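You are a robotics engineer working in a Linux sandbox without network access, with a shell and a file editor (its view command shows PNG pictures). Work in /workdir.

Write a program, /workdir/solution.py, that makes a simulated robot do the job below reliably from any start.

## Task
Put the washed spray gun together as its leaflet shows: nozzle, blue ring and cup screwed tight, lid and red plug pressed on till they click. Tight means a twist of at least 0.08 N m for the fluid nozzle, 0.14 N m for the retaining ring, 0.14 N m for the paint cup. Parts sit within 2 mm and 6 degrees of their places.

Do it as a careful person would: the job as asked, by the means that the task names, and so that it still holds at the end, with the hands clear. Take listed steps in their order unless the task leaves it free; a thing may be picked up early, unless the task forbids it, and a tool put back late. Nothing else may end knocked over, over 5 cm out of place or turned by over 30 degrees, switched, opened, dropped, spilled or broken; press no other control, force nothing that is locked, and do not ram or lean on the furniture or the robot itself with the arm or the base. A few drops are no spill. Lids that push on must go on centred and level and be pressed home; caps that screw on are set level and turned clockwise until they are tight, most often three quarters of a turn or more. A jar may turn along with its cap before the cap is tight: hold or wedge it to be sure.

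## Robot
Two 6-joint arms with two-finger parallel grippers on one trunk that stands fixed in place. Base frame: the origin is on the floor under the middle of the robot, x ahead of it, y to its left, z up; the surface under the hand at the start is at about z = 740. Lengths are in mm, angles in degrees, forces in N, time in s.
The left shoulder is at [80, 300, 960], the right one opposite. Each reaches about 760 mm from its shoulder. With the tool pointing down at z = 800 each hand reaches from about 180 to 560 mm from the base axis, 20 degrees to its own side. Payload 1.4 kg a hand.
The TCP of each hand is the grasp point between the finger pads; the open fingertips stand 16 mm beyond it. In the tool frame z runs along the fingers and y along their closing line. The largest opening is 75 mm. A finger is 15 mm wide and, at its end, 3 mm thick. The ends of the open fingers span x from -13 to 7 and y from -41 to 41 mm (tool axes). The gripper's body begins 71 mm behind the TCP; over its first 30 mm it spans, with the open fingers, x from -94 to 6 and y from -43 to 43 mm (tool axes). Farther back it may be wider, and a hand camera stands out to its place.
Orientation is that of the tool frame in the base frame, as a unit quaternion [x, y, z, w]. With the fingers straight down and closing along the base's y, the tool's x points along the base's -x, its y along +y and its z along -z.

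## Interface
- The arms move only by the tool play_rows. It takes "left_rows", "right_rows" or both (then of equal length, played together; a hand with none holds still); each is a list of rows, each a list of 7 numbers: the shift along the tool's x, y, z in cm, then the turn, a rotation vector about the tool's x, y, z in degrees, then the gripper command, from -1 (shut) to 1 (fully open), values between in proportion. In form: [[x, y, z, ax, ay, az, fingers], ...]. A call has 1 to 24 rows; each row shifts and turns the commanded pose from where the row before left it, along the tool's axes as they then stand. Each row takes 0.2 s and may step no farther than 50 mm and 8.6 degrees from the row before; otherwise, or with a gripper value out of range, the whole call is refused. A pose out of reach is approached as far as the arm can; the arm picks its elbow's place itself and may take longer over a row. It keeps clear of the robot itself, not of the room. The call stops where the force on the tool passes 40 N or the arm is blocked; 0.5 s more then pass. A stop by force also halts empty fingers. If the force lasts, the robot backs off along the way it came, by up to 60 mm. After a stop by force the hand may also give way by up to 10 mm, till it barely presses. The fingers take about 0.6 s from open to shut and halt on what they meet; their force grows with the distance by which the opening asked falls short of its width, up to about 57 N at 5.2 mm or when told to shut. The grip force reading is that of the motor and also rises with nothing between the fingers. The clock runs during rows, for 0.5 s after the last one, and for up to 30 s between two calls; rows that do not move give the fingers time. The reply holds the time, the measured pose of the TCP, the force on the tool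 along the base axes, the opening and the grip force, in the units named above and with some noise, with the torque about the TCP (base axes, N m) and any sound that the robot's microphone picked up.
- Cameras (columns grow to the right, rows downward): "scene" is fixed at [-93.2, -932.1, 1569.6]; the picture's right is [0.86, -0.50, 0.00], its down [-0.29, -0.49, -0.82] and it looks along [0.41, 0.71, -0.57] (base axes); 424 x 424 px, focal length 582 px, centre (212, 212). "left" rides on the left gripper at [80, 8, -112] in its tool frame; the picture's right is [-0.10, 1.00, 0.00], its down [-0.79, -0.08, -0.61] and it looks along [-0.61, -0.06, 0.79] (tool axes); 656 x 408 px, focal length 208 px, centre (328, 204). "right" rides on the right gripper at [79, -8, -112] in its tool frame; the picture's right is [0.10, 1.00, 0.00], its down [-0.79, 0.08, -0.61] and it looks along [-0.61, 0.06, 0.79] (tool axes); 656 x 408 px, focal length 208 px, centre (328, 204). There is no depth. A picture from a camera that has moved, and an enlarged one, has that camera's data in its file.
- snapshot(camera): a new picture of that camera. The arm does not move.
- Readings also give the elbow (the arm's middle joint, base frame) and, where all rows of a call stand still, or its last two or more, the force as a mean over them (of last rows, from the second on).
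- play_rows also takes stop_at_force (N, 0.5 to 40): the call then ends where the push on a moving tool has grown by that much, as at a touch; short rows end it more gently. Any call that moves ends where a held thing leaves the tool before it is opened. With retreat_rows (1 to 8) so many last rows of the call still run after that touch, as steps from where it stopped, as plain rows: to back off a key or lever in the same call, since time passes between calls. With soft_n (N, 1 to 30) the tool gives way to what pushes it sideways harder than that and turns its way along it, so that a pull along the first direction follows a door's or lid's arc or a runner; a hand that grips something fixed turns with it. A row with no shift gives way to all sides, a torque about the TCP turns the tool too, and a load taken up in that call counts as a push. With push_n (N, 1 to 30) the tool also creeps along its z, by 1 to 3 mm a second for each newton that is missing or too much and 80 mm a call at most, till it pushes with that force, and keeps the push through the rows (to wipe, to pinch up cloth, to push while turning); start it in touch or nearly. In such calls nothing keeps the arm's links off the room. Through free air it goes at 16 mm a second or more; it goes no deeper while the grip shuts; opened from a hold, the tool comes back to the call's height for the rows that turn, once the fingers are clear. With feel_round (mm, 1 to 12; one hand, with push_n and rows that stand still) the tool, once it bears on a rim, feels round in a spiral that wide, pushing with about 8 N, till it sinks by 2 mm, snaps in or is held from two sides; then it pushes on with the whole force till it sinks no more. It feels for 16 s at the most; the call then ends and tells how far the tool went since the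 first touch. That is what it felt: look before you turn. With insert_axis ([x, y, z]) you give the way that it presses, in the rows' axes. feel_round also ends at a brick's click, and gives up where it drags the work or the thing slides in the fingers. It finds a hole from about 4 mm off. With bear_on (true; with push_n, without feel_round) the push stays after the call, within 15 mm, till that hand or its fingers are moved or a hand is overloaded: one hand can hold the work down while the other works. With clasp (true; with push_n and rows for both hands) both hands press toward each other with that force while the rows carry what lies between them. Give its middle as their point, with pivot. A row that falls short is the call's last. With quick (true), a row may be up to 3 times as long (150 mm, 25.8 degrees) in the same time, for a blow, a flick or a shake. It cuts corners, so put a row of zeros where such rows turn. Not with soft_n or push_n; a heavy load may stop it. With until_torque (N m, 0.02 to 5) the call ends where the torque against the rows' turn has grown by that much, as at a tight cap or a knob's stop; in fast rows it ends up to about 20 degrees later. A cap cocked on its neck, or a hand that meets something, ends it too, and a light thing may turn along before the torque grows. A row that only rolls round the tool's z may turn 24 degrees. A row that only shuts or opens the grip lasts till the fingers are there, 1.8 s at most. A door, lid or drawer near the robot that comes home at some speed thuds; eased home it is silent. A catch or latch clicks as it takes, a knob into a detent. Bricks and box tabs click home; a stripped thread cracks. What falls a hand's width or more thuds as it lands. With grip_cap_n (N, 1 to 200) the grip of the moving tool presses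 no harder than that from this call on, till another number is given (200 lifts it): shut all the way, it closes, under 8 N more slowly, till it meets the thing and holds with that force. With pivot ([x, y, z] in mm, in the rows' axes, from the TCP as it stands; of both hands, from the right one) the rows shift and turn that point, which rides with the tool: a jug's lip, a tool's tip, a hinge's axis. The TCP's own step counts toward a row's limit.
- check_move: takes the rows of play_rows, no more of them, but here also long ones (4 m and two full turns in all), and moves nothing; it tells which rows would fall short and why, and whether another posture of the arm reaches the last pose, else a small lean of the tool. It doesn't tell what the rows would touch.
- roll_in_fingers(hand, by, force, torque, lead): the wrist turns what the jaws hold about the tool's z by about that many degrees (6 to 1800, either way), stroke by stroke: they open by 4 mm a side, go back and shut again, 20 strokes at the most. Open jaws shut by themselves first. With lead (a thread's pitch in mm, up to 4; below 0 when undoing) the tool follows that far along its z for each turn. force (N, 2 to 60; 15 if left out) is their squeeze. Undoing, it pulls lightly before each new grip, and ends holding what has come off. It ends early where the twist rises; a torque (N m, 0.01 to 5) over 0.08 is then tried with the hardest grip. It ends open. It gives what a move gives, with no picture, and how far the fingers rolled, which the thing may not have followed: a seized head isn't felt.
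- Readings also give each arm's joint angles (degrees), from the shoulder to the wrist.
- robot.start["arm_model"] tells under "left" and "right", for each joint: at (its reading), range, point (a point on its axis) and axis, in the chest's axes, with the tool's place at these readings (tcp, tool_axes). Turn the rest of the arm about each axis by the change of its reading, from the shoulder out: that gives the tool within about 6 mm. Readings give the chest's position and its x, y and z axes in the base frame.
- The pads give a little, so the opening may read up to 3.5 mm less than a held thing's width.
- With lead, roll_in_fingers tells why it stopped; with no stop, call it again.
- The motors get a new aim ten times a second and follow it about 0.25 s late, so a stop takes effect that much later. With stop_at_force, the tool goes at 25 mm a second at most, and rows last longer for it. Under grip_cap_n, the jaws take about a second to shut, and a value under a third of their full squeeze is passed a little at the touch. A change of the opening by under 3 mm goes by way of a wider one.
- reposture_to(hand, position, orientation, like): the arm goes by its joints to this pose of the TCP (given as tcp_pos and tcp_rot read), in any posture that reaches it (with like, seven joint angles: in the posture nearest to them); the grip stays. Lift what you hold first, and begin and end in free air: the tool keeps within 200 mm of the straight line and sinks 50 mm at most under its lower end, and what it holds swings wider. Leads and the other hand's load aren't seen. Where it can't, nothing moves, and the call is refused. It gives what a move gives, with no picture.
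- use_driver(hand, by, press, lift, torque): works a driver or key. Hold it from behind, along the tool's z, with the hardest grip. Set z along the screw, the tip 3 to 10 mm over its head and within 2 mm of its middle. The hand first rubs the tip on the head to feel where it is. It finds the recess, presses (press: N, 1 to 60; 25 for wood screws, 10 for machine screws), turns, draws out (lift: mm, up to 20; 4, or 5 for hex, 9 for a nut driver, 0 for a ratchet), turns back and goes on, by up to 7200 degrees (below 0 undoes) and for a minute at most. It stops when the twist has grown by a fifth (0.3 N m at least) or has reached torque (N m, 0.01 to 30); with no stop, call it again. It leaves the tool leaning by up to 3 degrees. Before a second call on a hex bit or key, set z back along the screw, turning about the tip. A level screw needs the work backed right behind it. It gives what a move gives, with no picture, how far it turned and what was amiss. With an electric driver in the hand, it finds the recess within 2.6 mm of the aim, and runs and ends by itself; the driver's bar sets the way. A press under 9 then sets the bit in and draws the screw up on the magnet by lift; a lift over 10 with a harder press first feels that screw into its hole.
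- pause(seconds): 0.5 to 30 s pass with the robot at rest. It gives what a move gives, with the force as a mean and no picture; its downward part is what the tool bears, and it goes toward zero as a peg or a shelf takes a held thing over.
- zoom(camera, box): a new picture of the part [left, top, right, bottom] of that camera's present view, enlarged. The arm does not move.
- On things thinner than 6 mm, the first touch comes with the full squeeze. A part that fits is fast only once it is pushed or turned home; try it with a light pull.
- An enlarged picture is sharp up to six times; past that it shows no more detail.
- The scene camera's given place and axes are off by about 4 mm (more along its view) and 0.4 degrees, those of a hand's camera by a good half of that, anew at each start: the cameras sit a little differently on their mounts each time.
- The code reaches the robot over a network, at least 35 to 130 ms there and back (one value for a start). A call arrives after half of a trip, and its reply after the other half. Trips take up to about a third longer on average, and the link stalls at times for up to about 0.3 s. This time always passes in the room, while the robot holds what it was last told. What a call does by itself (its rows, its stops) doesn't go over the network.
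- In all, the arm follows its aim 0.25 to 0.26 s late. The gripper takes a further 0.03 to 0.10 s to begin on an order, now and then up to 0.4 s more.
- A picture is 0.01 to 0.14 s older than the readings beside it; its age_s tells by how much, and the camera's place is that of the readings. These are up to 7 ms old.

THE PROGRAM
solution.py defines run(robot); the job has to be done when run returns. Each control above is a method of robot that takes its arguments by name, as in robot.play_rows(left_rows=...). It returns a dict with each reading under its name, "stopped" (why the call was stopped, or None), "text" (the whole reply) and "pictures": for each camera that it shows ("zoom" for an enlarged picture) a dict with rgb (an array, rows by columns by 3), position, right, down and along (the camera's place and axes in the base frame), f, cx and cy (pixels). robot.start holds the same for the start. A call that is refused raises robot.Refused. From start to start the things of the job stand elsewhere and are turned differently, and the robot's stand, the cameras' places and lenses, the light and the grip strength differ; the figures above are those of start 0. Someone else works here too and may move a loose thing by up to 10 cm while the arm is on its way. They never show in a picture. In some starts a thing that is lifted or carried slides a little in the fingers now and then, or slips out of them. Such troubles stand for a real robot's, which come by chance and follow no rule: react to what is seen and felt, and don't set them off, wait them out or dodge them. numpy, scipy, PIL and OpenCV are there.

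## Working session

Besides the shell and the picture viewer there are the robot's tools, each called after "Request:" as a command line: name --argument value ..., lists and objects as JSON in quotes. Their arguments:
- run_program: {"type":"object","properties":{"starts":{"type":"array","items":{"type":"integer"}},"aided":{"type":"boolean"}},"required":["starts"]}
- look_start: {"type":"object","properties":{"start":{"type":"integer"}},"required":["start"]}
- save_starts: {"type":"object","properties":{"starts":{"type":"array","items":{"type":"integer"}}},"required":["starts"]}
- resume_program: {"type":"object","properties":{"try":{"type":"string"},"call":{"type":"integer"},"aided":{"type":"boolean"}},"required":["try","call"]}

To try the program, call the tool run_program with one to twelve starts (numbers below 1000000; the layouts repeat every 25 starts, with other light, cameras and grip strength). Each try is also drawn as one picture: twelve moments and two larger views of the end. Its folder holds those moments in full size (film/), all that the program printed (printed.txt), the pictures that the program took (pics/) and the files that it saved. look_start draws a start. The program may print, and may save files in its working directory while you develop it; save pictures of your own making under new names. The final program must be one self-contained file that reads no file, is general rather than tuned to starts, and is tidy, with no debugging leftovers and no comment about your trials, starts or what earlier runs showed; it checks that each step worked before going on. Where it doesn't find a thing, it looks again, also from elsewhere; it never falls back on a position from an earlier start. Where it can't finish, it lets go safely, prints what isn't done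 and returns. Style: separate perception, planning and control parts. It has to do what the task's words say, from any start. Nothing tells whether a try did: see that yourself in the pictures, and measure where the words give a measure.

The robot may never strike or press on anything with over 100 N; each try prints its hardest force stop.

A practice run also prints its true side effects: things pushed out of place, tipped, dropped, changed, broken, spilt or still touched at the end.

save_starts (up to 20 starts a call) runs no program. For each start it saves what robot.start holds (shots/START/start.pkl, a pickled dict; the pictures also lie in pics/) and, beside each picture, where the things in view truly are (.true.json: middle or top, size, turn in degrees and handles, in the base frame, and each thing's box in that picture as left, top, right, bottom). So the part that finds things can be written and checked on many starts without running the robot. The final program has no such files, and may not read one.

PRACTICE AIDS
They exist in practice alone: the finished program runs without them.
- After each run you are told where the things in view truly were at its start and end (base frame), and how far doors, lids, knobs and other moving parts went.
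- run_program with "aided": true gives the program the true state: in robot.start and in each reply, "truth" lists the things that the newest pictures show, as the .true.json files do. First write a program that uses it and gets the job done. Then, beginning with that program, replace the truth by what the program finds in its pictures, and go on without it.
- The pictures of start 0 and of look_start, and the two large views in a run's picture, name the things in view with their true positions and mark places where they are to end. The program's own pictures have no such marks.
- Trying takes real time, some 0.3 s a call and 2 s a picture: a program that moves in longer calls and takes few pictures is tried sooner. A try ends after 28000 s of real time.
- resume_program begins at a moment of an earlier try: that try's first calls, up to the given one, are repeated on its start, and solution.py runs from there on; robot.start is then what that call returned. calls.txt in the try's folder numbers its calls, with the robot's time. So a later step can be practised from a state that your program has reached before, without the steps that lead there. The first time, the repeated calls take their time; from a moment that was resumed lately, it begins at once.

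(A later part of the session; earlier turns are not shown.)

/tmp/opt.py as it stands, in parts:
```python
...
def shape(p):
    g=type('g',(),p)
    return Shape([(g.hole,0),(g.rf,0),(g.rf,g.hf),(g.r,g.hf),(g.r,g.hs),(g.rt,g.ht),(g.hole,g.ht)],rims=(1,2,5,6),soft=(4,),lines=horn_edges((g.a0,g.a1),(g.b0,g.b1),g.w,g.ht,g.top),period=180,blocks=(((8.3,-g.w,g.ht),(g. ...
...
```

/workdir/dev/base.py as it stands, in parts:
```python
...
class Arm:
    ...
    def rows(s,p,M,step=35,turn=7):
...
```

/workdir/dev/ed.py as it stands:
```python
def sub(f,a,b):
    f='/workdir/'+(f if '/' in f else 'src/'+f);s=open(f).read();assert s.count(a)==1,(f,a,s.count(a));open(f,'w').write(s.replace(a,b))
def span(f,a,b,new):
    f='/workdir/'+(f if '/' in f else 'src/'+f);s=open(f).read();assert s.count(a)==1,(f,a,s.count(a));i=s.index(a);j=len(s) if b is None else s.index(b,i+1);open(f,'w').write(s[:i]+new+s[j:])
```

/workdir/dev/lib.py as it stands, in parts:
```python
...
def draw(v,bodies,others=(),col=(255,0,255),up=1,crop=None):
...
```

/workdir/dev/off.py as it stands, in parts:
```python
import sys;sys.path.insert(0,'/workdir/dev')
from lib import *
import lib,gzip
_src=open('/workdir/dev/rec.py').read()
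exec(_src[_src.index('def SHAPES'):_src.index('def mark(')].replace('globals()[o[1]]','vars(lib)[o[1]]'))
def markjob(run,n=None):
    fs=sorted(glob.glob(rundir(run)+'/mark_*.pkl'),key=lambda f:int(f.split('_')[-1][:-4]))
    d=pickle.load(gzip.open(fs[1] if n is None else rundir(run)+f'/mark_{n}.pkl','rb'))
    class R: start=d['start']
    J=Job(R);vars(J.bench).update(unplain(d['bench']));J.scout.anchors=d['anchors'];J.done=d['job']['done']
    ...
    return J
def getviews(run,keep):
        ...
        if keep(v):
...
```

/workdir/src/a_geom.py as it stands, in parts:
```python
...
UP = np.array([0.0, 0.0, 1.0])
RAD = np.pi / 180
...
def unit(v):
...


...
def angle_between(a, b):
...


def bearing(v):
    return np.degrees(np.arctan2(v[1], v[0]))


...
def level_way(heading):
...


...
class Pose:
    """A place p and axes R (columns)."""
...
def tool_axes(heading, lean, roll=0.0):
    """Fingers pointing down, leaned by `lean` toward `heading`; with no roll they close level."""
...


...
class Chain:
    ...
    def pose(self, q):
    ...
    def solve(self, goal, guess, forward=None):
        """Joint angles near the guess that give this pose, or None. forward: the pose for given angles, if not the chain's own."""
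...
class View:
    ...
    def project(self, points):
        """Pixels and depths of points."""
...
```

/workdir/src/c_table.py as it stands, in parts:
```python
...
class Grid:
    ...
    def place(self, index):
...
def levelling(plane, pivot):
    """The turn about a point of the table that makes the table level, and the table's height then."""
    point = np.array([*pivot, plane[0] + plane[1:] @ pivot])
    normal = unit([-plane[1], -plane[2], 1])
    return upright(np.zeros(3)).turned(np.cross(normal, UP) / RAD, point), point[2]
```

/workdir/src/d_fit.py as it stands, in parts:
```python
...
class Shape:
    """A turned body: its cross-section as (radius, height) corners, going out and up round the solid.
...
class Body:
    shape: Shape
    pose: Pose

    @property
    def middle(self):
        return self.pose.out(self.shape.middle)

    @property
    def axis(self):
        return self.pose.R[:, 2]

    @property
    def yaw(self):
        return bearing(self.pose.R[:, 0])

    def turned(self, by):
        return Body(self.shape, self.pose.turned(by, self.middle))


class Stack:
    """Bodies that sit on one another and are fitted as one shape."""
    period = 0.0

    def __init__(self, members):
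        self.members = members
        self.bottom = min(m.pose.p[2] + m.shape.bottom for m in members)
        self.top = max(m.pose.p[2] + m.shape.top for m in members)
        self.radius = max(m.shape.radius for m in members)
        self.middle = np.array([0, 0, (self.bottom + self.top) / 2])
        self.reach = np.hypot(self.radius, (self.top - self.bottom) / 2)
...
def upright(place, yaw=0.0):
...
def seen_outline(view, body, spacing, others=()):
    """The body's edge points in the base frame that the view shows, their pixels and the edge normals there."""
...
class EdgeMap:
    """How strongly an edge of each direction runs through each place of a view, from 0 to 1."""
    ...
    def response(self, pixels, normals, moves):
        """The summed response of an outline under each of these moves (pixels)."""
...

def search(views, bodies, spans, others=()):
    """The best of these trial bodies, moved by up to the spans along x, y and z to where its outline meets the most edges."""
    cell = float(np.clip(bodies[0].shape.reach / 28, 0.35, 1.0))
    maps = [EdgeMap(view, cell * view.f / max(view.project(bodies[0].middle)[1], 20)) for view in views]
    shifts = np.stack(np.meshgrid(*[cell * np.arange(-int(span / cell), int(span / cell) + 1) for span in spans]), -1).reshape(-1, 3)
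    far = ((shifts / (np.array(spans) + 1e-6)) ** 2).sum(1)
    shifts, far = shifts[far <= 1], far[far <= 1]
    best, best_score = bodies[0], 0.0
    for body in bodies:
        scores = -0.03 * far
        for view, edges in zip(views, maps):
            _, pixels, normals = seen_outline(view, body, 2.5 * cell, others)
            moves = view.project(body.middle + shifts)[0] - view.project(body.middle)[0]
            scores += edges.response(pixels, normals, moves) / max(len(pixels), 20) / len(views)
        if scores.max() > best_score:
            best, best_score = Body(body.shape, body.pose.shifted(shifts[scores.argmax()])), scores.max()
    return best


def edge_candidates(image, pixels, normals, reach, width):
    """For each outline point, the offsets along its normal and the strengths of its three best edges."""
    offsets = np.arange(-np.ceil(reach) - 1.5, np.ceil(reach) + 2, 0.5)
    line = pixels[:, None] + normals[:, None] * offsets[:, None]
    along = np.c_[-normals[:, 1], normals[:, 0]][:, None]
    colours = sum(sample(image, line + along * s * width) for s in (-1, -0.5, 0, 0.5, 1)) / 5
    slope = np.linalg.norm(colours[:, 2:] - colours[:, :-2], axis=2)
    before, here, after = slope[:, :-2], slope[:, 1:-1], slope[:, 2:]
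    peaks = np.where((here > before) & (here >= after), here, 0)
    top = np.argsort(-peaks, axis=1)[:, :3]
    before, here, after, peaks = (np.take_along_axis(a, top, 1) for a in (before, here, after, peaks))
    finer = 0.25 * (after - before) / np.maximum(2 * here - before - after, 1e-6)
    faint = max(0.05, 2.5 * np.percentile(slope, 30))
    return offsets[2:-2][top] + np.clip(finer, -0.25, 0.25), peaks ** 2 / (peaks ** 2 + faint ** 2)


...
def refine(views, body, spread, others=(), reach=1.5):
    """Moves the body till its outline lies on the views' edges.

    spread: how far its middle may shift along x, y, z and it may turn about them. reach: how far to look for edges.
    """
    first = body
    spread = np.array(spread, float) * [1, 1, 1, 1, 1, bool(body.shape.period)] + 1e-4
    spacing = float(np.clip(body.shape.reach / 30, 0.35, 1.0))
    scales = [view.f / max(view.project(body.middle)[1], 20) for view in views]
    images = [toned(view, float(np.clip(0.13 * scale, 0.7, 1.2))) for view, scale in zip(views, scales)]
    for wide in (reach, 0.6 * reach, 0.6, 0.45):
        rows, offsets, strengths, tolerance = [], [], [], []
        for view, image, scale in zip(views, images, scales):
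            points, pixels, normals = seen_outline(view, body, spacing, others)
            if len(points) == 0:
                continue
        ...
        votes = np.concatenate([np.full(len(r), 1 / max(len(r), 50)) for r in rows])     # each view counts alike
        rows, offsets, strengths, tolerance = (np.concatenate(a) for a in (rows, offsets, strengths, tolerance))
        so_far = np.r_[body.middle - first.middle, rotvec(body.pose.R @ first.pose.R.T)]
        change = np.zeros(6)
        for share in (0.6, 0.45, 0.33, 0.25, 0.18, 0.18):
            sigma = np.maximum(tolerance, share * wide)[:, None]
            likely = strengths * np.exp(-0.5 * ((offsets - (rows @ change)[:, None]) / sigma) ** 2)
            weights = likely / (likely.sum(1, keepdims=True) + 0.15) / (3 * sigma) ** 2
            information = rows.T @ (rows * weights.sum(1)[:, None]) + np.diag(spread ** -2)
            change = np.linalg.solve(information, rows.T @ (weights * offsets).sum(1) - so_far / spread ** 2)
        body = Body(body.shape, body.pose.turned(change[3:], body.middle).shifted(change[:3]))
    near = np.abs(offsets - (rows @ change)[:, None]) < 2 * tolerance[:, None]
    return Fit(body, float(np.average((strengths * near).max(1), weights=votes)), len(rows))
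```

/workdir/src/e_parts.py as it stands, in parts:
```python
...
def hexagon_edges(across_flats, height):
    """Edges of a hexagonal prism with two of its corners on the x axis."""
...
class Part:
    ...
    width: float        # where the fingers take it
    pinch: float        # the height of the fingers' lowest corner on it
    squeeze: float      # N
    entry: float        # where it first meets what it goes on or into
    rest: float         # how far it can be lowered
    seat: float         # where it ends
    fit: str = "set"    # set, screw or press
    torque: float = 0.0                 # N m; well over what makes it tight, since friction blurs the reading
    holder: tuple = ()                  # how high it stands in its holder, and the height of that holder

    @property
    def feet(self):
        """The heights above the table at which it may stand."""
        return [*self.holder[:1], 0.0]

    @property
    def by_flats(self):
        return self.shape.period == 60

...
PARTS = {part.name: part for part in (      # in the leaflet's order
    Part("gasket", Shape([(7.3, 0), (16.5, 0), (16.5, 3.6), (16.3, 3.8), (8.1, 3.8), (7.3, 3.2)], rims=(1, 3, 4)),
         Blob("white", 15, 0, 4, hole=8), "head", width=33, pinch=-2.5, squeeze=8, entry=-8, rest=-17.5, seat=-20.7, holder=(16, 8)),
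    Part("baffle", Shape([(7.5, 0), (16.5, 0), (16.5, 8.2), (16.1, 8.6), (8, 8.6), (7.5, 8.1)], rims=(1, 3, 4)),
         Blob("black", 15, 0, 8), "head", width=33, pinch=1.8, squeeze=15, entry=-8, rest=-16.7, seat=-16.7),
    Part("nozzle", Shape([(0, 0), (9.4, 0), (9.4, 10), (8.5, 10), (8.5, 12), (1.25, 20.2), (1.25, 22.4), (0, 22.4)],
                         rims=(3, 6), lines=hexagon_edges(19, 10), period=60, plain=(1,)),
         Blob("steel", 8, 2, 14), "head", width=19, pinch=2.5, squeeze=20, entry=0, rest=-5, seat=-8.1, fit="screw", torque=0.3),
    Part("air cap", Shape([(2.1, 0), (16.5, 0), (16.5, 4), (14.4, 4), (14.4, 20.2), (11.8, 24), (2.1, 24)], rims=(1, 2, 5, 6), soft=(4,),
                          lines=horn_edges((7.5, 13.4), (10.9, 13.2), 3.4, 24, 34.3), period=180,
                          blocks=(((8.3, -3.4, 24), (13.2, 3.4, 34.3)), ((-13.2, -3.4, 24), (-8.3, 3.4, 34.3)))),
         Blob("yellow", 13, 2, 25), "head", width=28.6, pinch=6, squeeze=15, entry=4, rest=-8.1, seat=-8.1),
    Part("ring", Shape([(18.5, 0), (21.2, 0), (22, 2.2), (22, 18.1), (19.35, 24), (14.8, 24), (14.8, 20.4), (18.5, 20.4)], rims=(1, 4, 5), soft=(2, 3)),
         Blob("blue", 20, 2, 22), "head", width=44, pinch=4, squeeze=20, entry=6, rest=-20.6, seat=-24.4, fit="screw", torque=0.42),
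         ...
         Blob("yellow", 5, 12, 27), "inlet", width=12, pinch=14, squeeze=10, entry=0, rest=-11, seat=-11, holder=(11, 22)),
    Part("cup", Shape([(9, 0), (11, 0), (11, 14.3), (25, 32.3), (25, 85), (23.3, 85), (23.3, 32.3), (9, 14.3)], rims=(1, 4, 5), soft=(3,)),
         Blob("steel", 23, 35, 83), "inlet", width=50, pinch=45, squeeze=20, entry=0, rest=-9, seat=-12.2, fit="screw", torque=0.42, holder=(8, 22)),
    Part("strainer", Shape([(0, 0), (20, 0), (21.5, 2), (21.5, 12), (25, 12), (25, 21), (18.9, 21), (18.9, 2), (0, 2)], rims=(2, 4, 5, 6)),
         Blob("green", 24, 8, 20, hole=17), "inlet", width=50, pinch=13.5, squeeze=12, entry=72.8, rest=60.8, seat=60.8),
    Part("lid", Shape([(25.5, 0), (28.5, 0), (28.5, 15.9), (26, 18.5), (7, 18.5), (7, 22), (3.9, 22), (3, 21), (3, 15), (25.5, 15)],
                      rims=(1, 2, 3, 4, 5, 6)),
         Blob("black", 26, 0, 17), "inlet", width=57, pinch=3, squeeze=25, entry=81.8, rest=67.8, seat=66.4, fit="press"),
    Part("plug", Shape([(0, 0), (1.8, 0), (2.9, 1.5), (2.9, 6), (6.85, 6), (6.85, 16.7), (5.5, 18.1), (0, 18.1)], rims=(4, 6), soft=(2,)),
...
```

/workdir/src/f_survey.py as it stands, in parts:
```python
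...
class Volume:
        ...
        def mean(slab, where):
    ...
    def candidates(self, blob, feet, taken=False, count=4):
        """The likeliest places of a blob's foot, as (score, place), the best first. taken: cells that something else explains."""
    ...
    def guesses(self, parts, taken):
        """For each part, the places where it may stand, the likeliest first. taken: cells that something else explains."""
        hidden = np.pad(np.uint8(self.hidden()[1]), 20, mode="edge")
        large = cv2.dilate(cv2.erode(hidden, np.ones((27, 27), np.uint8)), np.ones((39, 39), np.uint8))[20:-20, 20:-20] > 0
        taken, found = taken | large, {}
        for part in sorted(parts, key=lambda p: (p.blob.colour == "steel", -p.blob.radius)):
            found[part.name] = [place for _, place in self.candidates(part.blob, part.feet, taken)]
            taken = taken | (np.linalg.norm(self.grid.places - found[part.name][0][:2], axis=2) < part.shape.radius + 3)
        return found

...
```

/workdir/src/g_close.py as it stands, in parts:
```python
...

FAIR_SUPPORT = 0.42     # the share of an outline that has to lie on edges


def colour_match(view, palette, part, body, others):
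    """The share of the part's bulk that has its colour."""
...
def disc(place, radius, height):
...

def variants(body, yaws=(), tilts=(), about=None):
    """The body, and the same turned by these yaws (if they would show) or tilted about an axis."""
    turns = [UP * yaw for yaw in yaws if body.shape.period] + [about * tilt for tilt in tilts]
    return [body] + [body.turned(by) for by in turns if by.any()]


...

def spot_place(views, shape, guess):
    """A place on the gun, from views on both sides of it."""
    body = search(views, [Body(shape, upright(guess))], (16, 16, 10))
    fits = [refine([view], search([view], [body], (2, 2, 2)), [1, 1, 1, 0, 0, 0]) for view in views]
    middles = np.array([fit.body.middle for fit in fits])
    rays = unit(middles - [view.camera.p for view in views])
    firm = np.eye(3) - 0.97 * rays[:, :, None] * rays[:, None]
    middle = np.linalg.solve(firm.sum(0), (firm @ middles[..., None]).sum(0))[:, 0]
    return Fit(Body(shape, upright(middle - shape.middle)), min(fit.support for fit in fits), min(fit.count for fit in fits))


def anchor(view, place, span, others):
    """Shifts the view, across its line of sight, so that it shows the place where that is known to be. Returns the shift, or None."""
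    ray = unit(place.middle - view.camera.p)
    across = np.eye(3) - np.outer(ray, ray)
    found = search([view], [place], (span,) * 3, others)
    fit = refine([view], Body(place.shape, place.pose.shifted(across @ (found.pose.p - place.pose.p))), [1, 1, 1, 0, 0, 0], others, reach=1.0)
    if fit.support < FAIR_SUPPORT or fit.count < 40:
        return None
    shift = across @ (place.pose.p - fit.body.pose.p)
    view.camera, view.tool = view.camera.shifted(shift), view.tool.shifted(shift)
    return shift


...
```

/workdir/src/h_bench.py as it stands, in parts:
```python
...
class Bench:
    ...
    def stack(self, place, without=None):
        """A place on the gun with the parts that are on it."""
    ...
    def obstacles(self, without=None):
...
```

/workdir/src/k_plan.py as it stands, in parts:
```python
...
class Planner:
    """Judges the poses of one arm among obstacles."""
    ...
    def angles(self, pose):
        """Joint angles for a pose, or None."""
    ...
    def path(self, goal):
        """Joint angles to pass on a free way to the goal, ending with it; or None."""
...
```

```bash
cd /workdir; python3 - <<'E'
import sys;sys.path.insert(0,'/workdir/dev')
from off import *
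J=markjob('35_1');a=J.mover.arms[0];print(a.chain.range,a.chain.at)
P=Planner(a,J.bench.obstacles())
for h in range(-180,180,45):
    print(h,[None if (q:=P.angles(Pose(np.array([480,200,760.]),tool_axes(h,l)))) is None else q.round().astype(int).tolist() for l in (-30,0,30)])
E
grep -E "TIPPED|VIEW|^ *[0-9]+ (nozzle|air cap|ring|filter|cup|plug) " runs/036_start{2,6,7}/log.txt | sed 's/runs.036_//; s/.log.txt//' | sed -E "s/'(size|box|handles|foot_top_z)': \[[^]]*\],?//g" | cut -c1-170 | grep -v VIEW
```

```text
[[-148.  173.]
 [ -88.  118.]
 [   2.  175.]
 [ -88.   88.]
 [   2.  178.]
 [-118.  118.]] [-0.09 27.04 92.64 59.88 89.73 -0.29]
-180 [None, None, None]
-135 [[30, 43, 109, 17, 120, -106], [19, 43, 96, 39, 91, -115], None]
-90 [[29, 66, 62, 66, 117, -57], [20, 49, 83, 45, 91, -69], [8, 44, 93, 36, 61, -80]]
-45 [None, [17, 55, 73, 50, 91, -27], [11, 36, 111, 5, 74, -29]]
0 [None, [13, 56, 71, 51, 91, 14], [16, 35, 114, 0, 99, 15]]
45 [None, [9, 52, 79, 47, 91, 55], [19, 40, 102, 22, 118, 62]]
90 [[-2, 51, 93, 36, 61, 88], [8, 46, 91, 41, 91, 99], [20, 53, 78, 59, 119, 113]]
135 [None, None, None]
start2: 112 TIPPED air cap 189.93480093666 60 TRUE 643 254 733 y-105 t98
start2: 135 TIPPED ring 253.2582798718662 60 TRUE 609 142 740 y-105 t0
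start2: 152 TIPPED plug 274.71218841511586 60 TRUE 688 -90 737 y180 t90
start2: 172 TIPPED filter 128.0306240960345 60 TRUE 458 -277 738 y-86 t90
start2: 188 TIPPED cup 273.27265133257686 75 TRUE 457 -336 729 y-102 t90
start2: 247 nozzle {'name': 'fluid nozzle', 'centre': [537.0, 200.0, 751.0],  'yaw': -101.0, 'tilt': 0, }
start2: 247 air cap {'name': 'air cap', 'centre': [643.0, 254.0, 755.0],  'yaw': -105.0, 'tilt': 98, }
start2: 251 ring {'name': 'retaining ring', 'centre': [609.0, 142.0, 752.0],  'yaw': -105.0, 'tilt': 0, }
start2: 251 filter {'name': 'stick filter', 'centre': [458.0, -277.0, 746.0],  'yaw': -86.0, 'tilt': 90, }
start2: 256 cup {'name': 'paint cup', 'centre': [457.0, -336.0, 764.0],  'yaw': -102.0, 'tilt': 90, }
start2: 260 plug {'name': 'vent plug', 'centre': [688.0, -90.0, 747.0],  'yaw': 180.0, 'tilt': 90, }
start6: 106 TIPPED nozzle 84.07646540849551 75 TRUE 390 94 730 y-6 t124
start6: 122 TIPPED air cap 52.22385300590797 75 TRUE 681 19 731 y-6 t98
start6: 142 TIPPED ring 444.29720403383556 75 TRUE 566 288 734 y-100 t90
start6: 160 TIPPED plug 281.79132858013253 75 TRUE 551 -109 739 y80 t90
start6: 182 TIPPED cup 256.00307751758584 75 TRUE 346 -361 739 y-78 t90
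start6: 241 nozzle {'name': 'fluid nozzle', 'centre': [390.0, 94.0, 747.0],  'yaw': -6.0, 'tilt': 124, }
start6: 245 air cap {'name': 'air cap', 'centre': [681.0, 19.0, 755.0],  'yaw': -6.0, 'tilt': 98, }
start6: 248 ring {'name': 'retaining ring', 'centre': [566.0, 288.0, 761.0],  'yaw': -100.0, 'tilt': 90, }
start6: 252 filter {'name': 'stick filter', 'centre': [535.0, -235.0, 765.0],  'yaw': -90.0, 'tilt': 0, }
start6: 252 cup {'name': 'paint cup', 'centre': [346.0, -361.0, 765.0],  'yaw': -78.0, 'tilt': 90, }
start6: 257 plug {'name': 'vent plug', 'centre': [551.0, -109.0, 747.0],  'yaw': 80.0, 'tilt': 90, }
start7: 109 TIPPED nozzle 243.9881003599229 75 TRUE 638 214 815 y-35 t74
start7: 174 TIPPED filter 293.3943336093779 75 TRUE 473 -236 738 y145 t90
start7: 192 TIPPED cup 261.66633257233445 75 TRUE 388 -255 733 y62 t90
```

```bash
cd /workdir; cp -r src old/src_ctx5; cat > /tmp/e1.py <<'E'
import sys;sys.path.insert(0,'/workdir/dev')
from ed import *
# ---- geometry
sub('a_geom.py','''def bearing(v):''','''def swing(a, b):
    """The least turn, as a rotation vector, that takes one direction to another."""
    return unit(np.cross(a, b) + [1e-9, 0, 0]) * angle_between(a, b)


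def bearing(v):''')
sub('c_table.py','''    normal = unit([-plane[1], -plane[2], 1])
    return upright(np.zeros(3)).turned(np.cross(normal, UP) / RAD, point), point[2]''','''    return upright(np.zeros(3)).turned(swing([-plane[1], -plane[2], 1], UP), point), point[2]''')
# ---- fitting
sub('d_fit.py','''    def turned(self, by):
        return Body(self.shape, self.pose.turned(by, self.middle))
''','''    @property
    def tilt(self):
        return angle_between(self.axis, UP)

    @property
    def lies(self):
        return self.tilt > 45

    @property
    def lowest(self):
        """The height of its lowest point."""
        return self.pose.p[2] + (self.shape.profile @ [-np.sin(self.tilt * RAD), self.axis[2]]).min()

    def shifted(self, by):
        return Body(self.shape, self.pose.shifted(by))

    def turned(self, by):
        return Body(self.shape, self.pose.turned(by, self.middle))

    def turns(self, axis, angles):
        return [self.turned(axis * angle) for angle in angles]

    def spins(self, step=7.5):
        """The body in all its turns about its own axis that look different."""
        return self.turns(self.axis, np.arange(0, max(self.shape.period, 1), step))
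''')
span('d_fit.py','def search(views','def edge_candidates','''def best_places(views, bodies, spans, others=(), fineness=28):
    """The trial bodies, each moved by up to the spans along x, y and z to where its outline meets the most edges; the best first."""
    cell = float(np.clip(bodies[0].shape.reach, 10, 28)) / fineness
    maps = [EdgeMap(view, cell * view.f / max(view.project(bodies[0].middle)[1], 20)) for view in views]
    shifts = np.stack(np.meshgrid(*[cell * np.arange(-int(span / cell), int(span / cell) + 1) for span in spans]), -1).reshape(-1, 3)
    far = ((shifts / (np.array(spans) + 1e-6)) ** 2).sum(1)
    shifts, far = shifts[far <= 1], far[far <= 1]
    found = []
    for body in bodies:
        scores = -0.03 * far
        for view, edges in zip(views, maps):
            _, pixels, normals = seen_outline(view, body, min(2.5 * cell, 3), others)
            moves = view.project(body.middle + shifts)[0] - view.project(body.middle)[0]
            scores += edges.response(pixels, normals, moves) / max(len(pixels), 20) / len(views)
        found.append((scores.max(), body.shifted(shifts[scores.argmax()])))
    return [body for _, body in sorted(found, key=lambda pair: -pair[0])]


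def search(views, bodies, spans, others=()):
    return best_places(views, bodies, spans, others)[0]


''')
sub('d_fit.py','''    spread: how far its middle may shift along x, y, z and it may turn about them. reach: how far to look for edges.
    """
    first = body
    spread = np.array(spread, float) * [1, 1, 1, 1, 1, bool(body.shape.period)] + 1e-4
''','''    spread: how far its middle may shift along x, y, z and it may turn about its own axes. reach: how far to look for edges.
    """
    first = body
    firmness = np.diag((np.array(spread, float) * [1, 1, 1, 1, 1, bool(body.shape.period)] + 1e-3) ** -2)
    firmness[3:, 3:] = body.pose.R @ firmness[3:, 3:] @ body.pose.R.T
''')
sub('d_fit.py','''            information = rows.T @ (rows * weights.sum(1)[:, None]) + np.diag(spread ** -2)
            change = np.linalg.solve(information, rows.T @ (weights * offsets).sum(1) - so_far / spread ** 2)
        body = Body(body.shape, body.pose.turned(change[3:], body.middle).shifted(change[:3]))''','''            information = rows.T @ (rows * weights.sum(1)[:, None]) + firmness
            change = np.linalg.solve(information, rows.T @ (weights * offsets).sum(1) - firmness @ so_far)
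        body = body.turned(change[3:]).shifted(change[:3])''')
# ---- parts
sub('e_parts.py','''    holder: tuple = ()                  # how high it stands in its holder, and the height of that holder
''','''    holder: tuple = ()                  # how high it stands in its holder, and the height of that holder
    lying: tuple = (90,)                # the tilts at which it can rest after a fall
''')
sub('e_parts.py','''    @property
    def by_flats(self):''','''    @property
    def blob_feet(self):
        """The same for its blob, which may also lie."""
        return self.feet + [self.shape.radius - (self.blob.low + self.blob.high) / 2] * bool(self.lying)

    @property
    def highest_pinch(self):
        corners = self.shape.profile
        return max(self.pinch, corners[corners[:, 0] > self.width / 2 - 0.3, 1].max() - 4.5)

    @property
    def by_flats(self):''')
sub('e_parts.py','seat=-20.7, holder=(16, 8)),','seat=-20.7,\n         holder=(16, 8), lying=()),')
sub('e_parts.py','rest=-16.7, seat=-16.7),','rest=-16.7, seat=-16.7, lying=()),')
sub('e_parts.py','seat=-8.1, fit="screw", torque=0.3),','seat=-8.1,\n         fit="screw", torque=0.3, lying=(90, 124)),')
sub('e_parts.py','rest=-8.1, seat=-8.1),','rest=-8.1, seat=-8.1, lying=(98,)),')
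sub('e_parts.py','squeeze=20, entry=0, rest=-9, seat=-12.2, fit="screw"','squeeze=40, entry=0, rest=-8.6, seat=-12.2,\n         fit="screw"')
sub('e_parts.py','rest=60.8, seat=60.8),','rest=60.8, seat=60.8, lying=()),')
sub('e_parts.py','seat=66.4, fit="press"),','seat=66.4, fit="press", lying=()),')
sub('f_survey.py','self.candidates(part.blob, part.feet, taken)','self.candidates(part.blob, part.blob_feet, taken)')
# ---- close looks
sub('g_close.py','''FAIR_SUPPORT = 0.42     # the share of an outline that has to lie on edges
''','''FAIR_SUPPORT = 0.42     # the share of an outline that has to lie on edges
GOOD_SUPPORT = 0.56     # the share that leaves no doubt
''')
span('g_close.py','def variants(','def spot_place','''def straightened(body):
    """The body upright, if it nearly is."""
    return body.turned(swing(body.axis, UP)) if body.tilt < 6 else body


def in_holder(part, body, table):
    return bool(part.holder) and not body.lies and body.pose.p[2] > table + part.holder[0] / 2


def spot_part(view, palette, part, guess, span, table, others):
    """The fit of the part where it rests much as the guess does, and within the span of it; or None."""
    if in_holder(part, guess, table):
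        others = others + [disc([*guess.pose.p[:2], table], 40, part.holder[1])]
    body = search([view], guess.turns(UP, (0, -8, 8)) if guess.lies else guess.spins(), (span, span, 0), others)
    if np.linalg.norm(body.middle - guess.middle) > 5:      # its outline is another there
        body = search([view], [body], (span / 2, span / 2, 0), others)
    tilt = 3 if guess.tilt > 1 or in_holder(part, guess, table) else 0
    fit = refine([view], body, [2, 2, 1, tilt, tilt, 5], others)
    if fit.support < FAIR_SUPPORT or fit.count < 60 or span > 4 and colour_match(view, palette, part, fit.body, others) < 0.25:
        return None
    return replace(fit, body=straightened(fit.body))


def resting_bodies(part, place):
    """The part with its middle over a place on the table, in all the ways in which it may stand, lean or lie."""
    standing = Body(part.shape, upright(place))
    bodies = [standing]
    for tilt, step in [(15, 45), (30, 30)] + [(tilt, 10) for tilt in part.lying]:
        bodies += [standing.turned(tilt * level_way(heading)) for heading in range(0, 360, step)]
    return [spun for body in bodies for spun in body.shifted(UP * (place[2] - body.lowest)).spins(max(part.shape.period / 5, 20))]


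def spot_fallen(views, palettes, part, place, span, others):
    """The fit of the part near a place on the table, however it has come to rest, from views from two sides; or None."""
    fits = []
    for body in best_places(views, resting_bodies(part, place), (span + 6, span + 6, 24), others, fineness=11)[:6]:
        body = search(views, body.turns(UP, (0, -5, 5)) + body.spins(15), (3, 3, 3), others)
        fit = refine(views, refine(views, body, [2, 2, 2, 6, 6, 8], others, reach=2.0).body, [1, 1, 1, 3, 3, 5], others)
        colour = np.mean([colour_match(view, palettes[view.hand], part, fit.body, others) for view in views])
        if fit.support > FAIR_SUPPORT and fit.count > 100 and colour > 0.25 and fit.body.lowest > place[2] - 4:
            fits.append(replace(fit, body=straightened(fit.body)))
    return max(fits, key=lambda fit: fit.support, default=None)


''')
sub('g_close.py','Body(place.shape, place.pose.shifted(across @ (found.pose.p - place.pose.p)))','place.shifted(across @ (found.pose.p - place.pose.p))')
E
python3 /tmp/e1.py; cat > dev/tfall.py <<'E'
import sys;sys.path.insert(0,'/workdir/dev')
from off import *
CASES={'36_2':(189,{'air cap':((249,251),(643,254,755)),'filter':((254,256),(458,-277,746)),'cup':((258,260),(457,-336,764)),'plug':((262,263),(688,-90,747))}),
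'36_6':(183,{'nozzle':((243,245),(390,94,747)),'air cap':((247,248),(681,19,755)),'ring':((250,252),(566,288,761)),'cup':((255,257),(346,-361,765)),'plug':((259,260),(551,-109,747))})}
ims=[];rng=np.random.default_rng(int(sys.argv[1]))
for run,(mk,C) in CASES.items():
    J=markjob(run,mk);b=J.bench;off=np.array([475,-60,921])-b.places['head'].pose.p
    for n,(calls,true) in C.items():
        V=getviews(run,lambda v:v.call in calls);part=PARTS[n];t=time.time();p=np.array(true)-off
        g=np.array([*(p[:2]+rng.uniform(-7,7,2)),b.table]);span=10+part.shape.radius/2
        up=[spot_part(v,b.palettes[v.hand],part,Body(part.shape,upright(g+f*UP)),span,b.table,[]) for v in V for f in part.feet]
        f=spot_fallen(V,b.palettes,part,g,span,[])
        print(run,n,'apart %.0f'%angle_between(*[p-v.camera.p for v in V]),'up',[u and round(u.support,2) for u in up],f and (f.body.middle-p,round(f.body.tilt),round(bearing(f.body.axis)),'low %.1f'%(f.body.lowest-b.table),'s %.2f'%f.support,f.count),'%.1fs'%(time.time()-t))
        if f: ims+=[cv2.resize(draw(v,[f.body],crop=part.shape.reach*1.4),(230,230))[::-1,::-1] for v in V]
while len(ims)%6: ims.append(ims[0]*0)
Image.fromarray(np.vstack([np.hstack(ims[i:i+6]) for i in range(0,len(ims),6)])).save('/tmp/m.png')
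E
python3 dev/tfall.py 0
```

```text
36_2 air cap apart 28 up [None, None] (array([ 0.7 , -0.41, -0.3 ]), 97, 164, 'low -0.6', 's 0.75', 809) 5.0s
36_2 filter apart 28 up [None, 0.44, 0.43, None] (array([ 1.67, -0.64,  0.13]), 90, -176, 'low -0.5', 's 0.72', 429) 1.6s
36_2 cup apart 27 up [None, None, None, None] (array([ 2.08, -0.46,  0.51]), 90, -12, 'low -1.1', 's 0.71', 697) 1.9s
36_2 plug apart 0 up [0.46, None, None, 0.42] (array([ 1.46,  0.91, -1.23]), 90, -90, 'low -1.7', 's 0.59', 498) 2.2s
36_6 nozzle apart 28 up [0.44, None] (array([ 1.53, -2.72, -1.83]), 124, -111, 'low -2.7', 's 0.66', 611) 4.2s
36_6 air cap apart 0 up [None, None] (array([ 0.52, -1.99, -0.67]), 98, 87, 'low -0.7', 's 0.54', 788) 5.4s
36_6 ring apart 28 up [None, None] None 1.7s
36_6 cup apart 28 up [None, None, None, None] (array([ 0.11, -1.28,  0.98]), 90, -168, 'low 0.6', 's 0.65', 1052) 1.9s
36_6 plug apart 0 up [None, None, None, None] (array([ 0.25,  0.13, -0.54]), 91, 170, 'low -0.9', 's 0.64', 488) 2.5s
```

View /tmp/m.png

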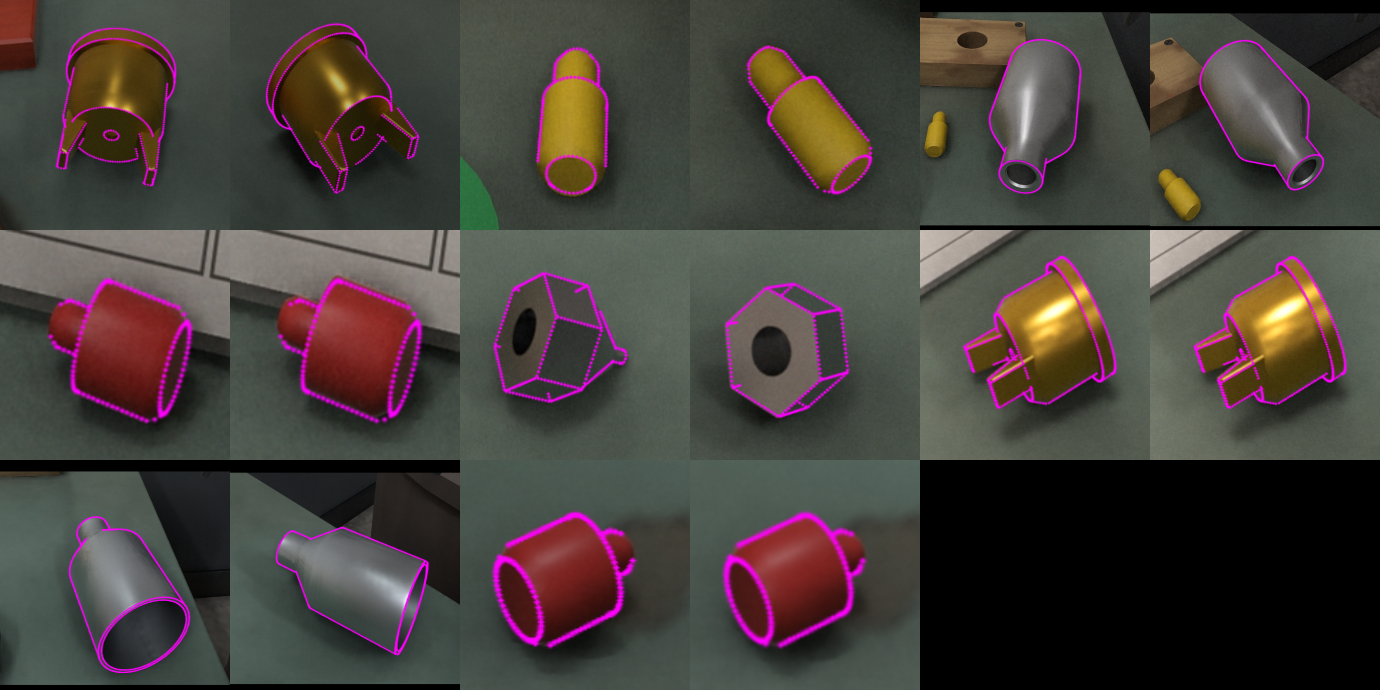

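```bash
cd /workdir; cat > /tmp/e2.py <<'E'
import sys;sys.path.insert(0,'/workdir/dev')
from ed import *
sub('e_parts.py','''Shape([(0, 0), (9.4, 0), (9.4, 10), (8.5, 10), (8.5, 12), (1.25, 20.2), (1.25, 22.4), (0, 22.4)],
                         rims=(3, 6), lines=hexagon_edges(19, 10), period=60, plain=(1,)),''','''Shape([(3.9, 0), (9.4, 0), (9.4, 10), (8.5, 10), (8.5, 12), (1.25, 20.2), (1.25, 22.4), (0, 22.4), (0, 9), (3.9, 9)],
                         rims=(0, 3, 6), lines=hexagon_edges(19, 10), period=60, plain=(1,)),''')
sub('e_parts.py','(18.5, 20.4)], rims=(1, 4, 5)','(18.5, 20.4)], rims=(0, 1, 4, 5)')
sub('e_parts.py','(9, 14.3)], rims=(1, 4, 5)','(9, 14.3)], rims=(0, 1, 4, 5)')
E
python3 /tmp/e2.py; cat > /tmp/t.py <<'E'
import sys;sys.path.insert(0,'/workdir/dev')
from off import *
run='36_6';J=markjob(run,183);b=J.bench;off=np.array([475,-60,921])-b.places['head'].pose.p
V=getviews(run,lambda v:v.call in (250,252));part=PARTS['ring'];g=np.array([566,288,761])-off;g[2]=b.table;ims=[]
for body in best_places(V,resting_bodies(part,g),(27,27,24),(),11)[:3]:
    body = search(V, body.turns(UP, (0, -5, 5)) + body.spins(15), (3, 3, 3))
    f = refine(V, refine(V, body, [2, 2, 2, 6, 6, 8], reach=2.0).body, [1, 1, 1, 3, 3, 5])
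    print(f.support,f.body.tilt,bearing(f.body.axis),f.body.lowest-b.table,[colour_match(v,b.palettes[v.hand],part,f.body,[]) for v in V])
    ims+=[cv2.resize(draw(v,[f.body],crop=45),(230,230))[::-1,::-1] for v in V]
Image.fromarray(np.hstack(ims)).save('/tmp/m.png')
E
python3 /tmp/t.py
```

```text
0.45888545185677126 89.80863624270305 -9.877528371223105 -4.355054696402931 [0.7838484644889832, 0.843636691570282]
0.4611207710214124 89.80527163132882 -9.860045237272194 -4.359141508100038 [0.7817217707633972, 0.8443458080291748]
0.46115536234188015 89.81610379715407 -9.893615384379265 -4.37441744801049 [0.7818375825881958, 0.8445392847061157]
```

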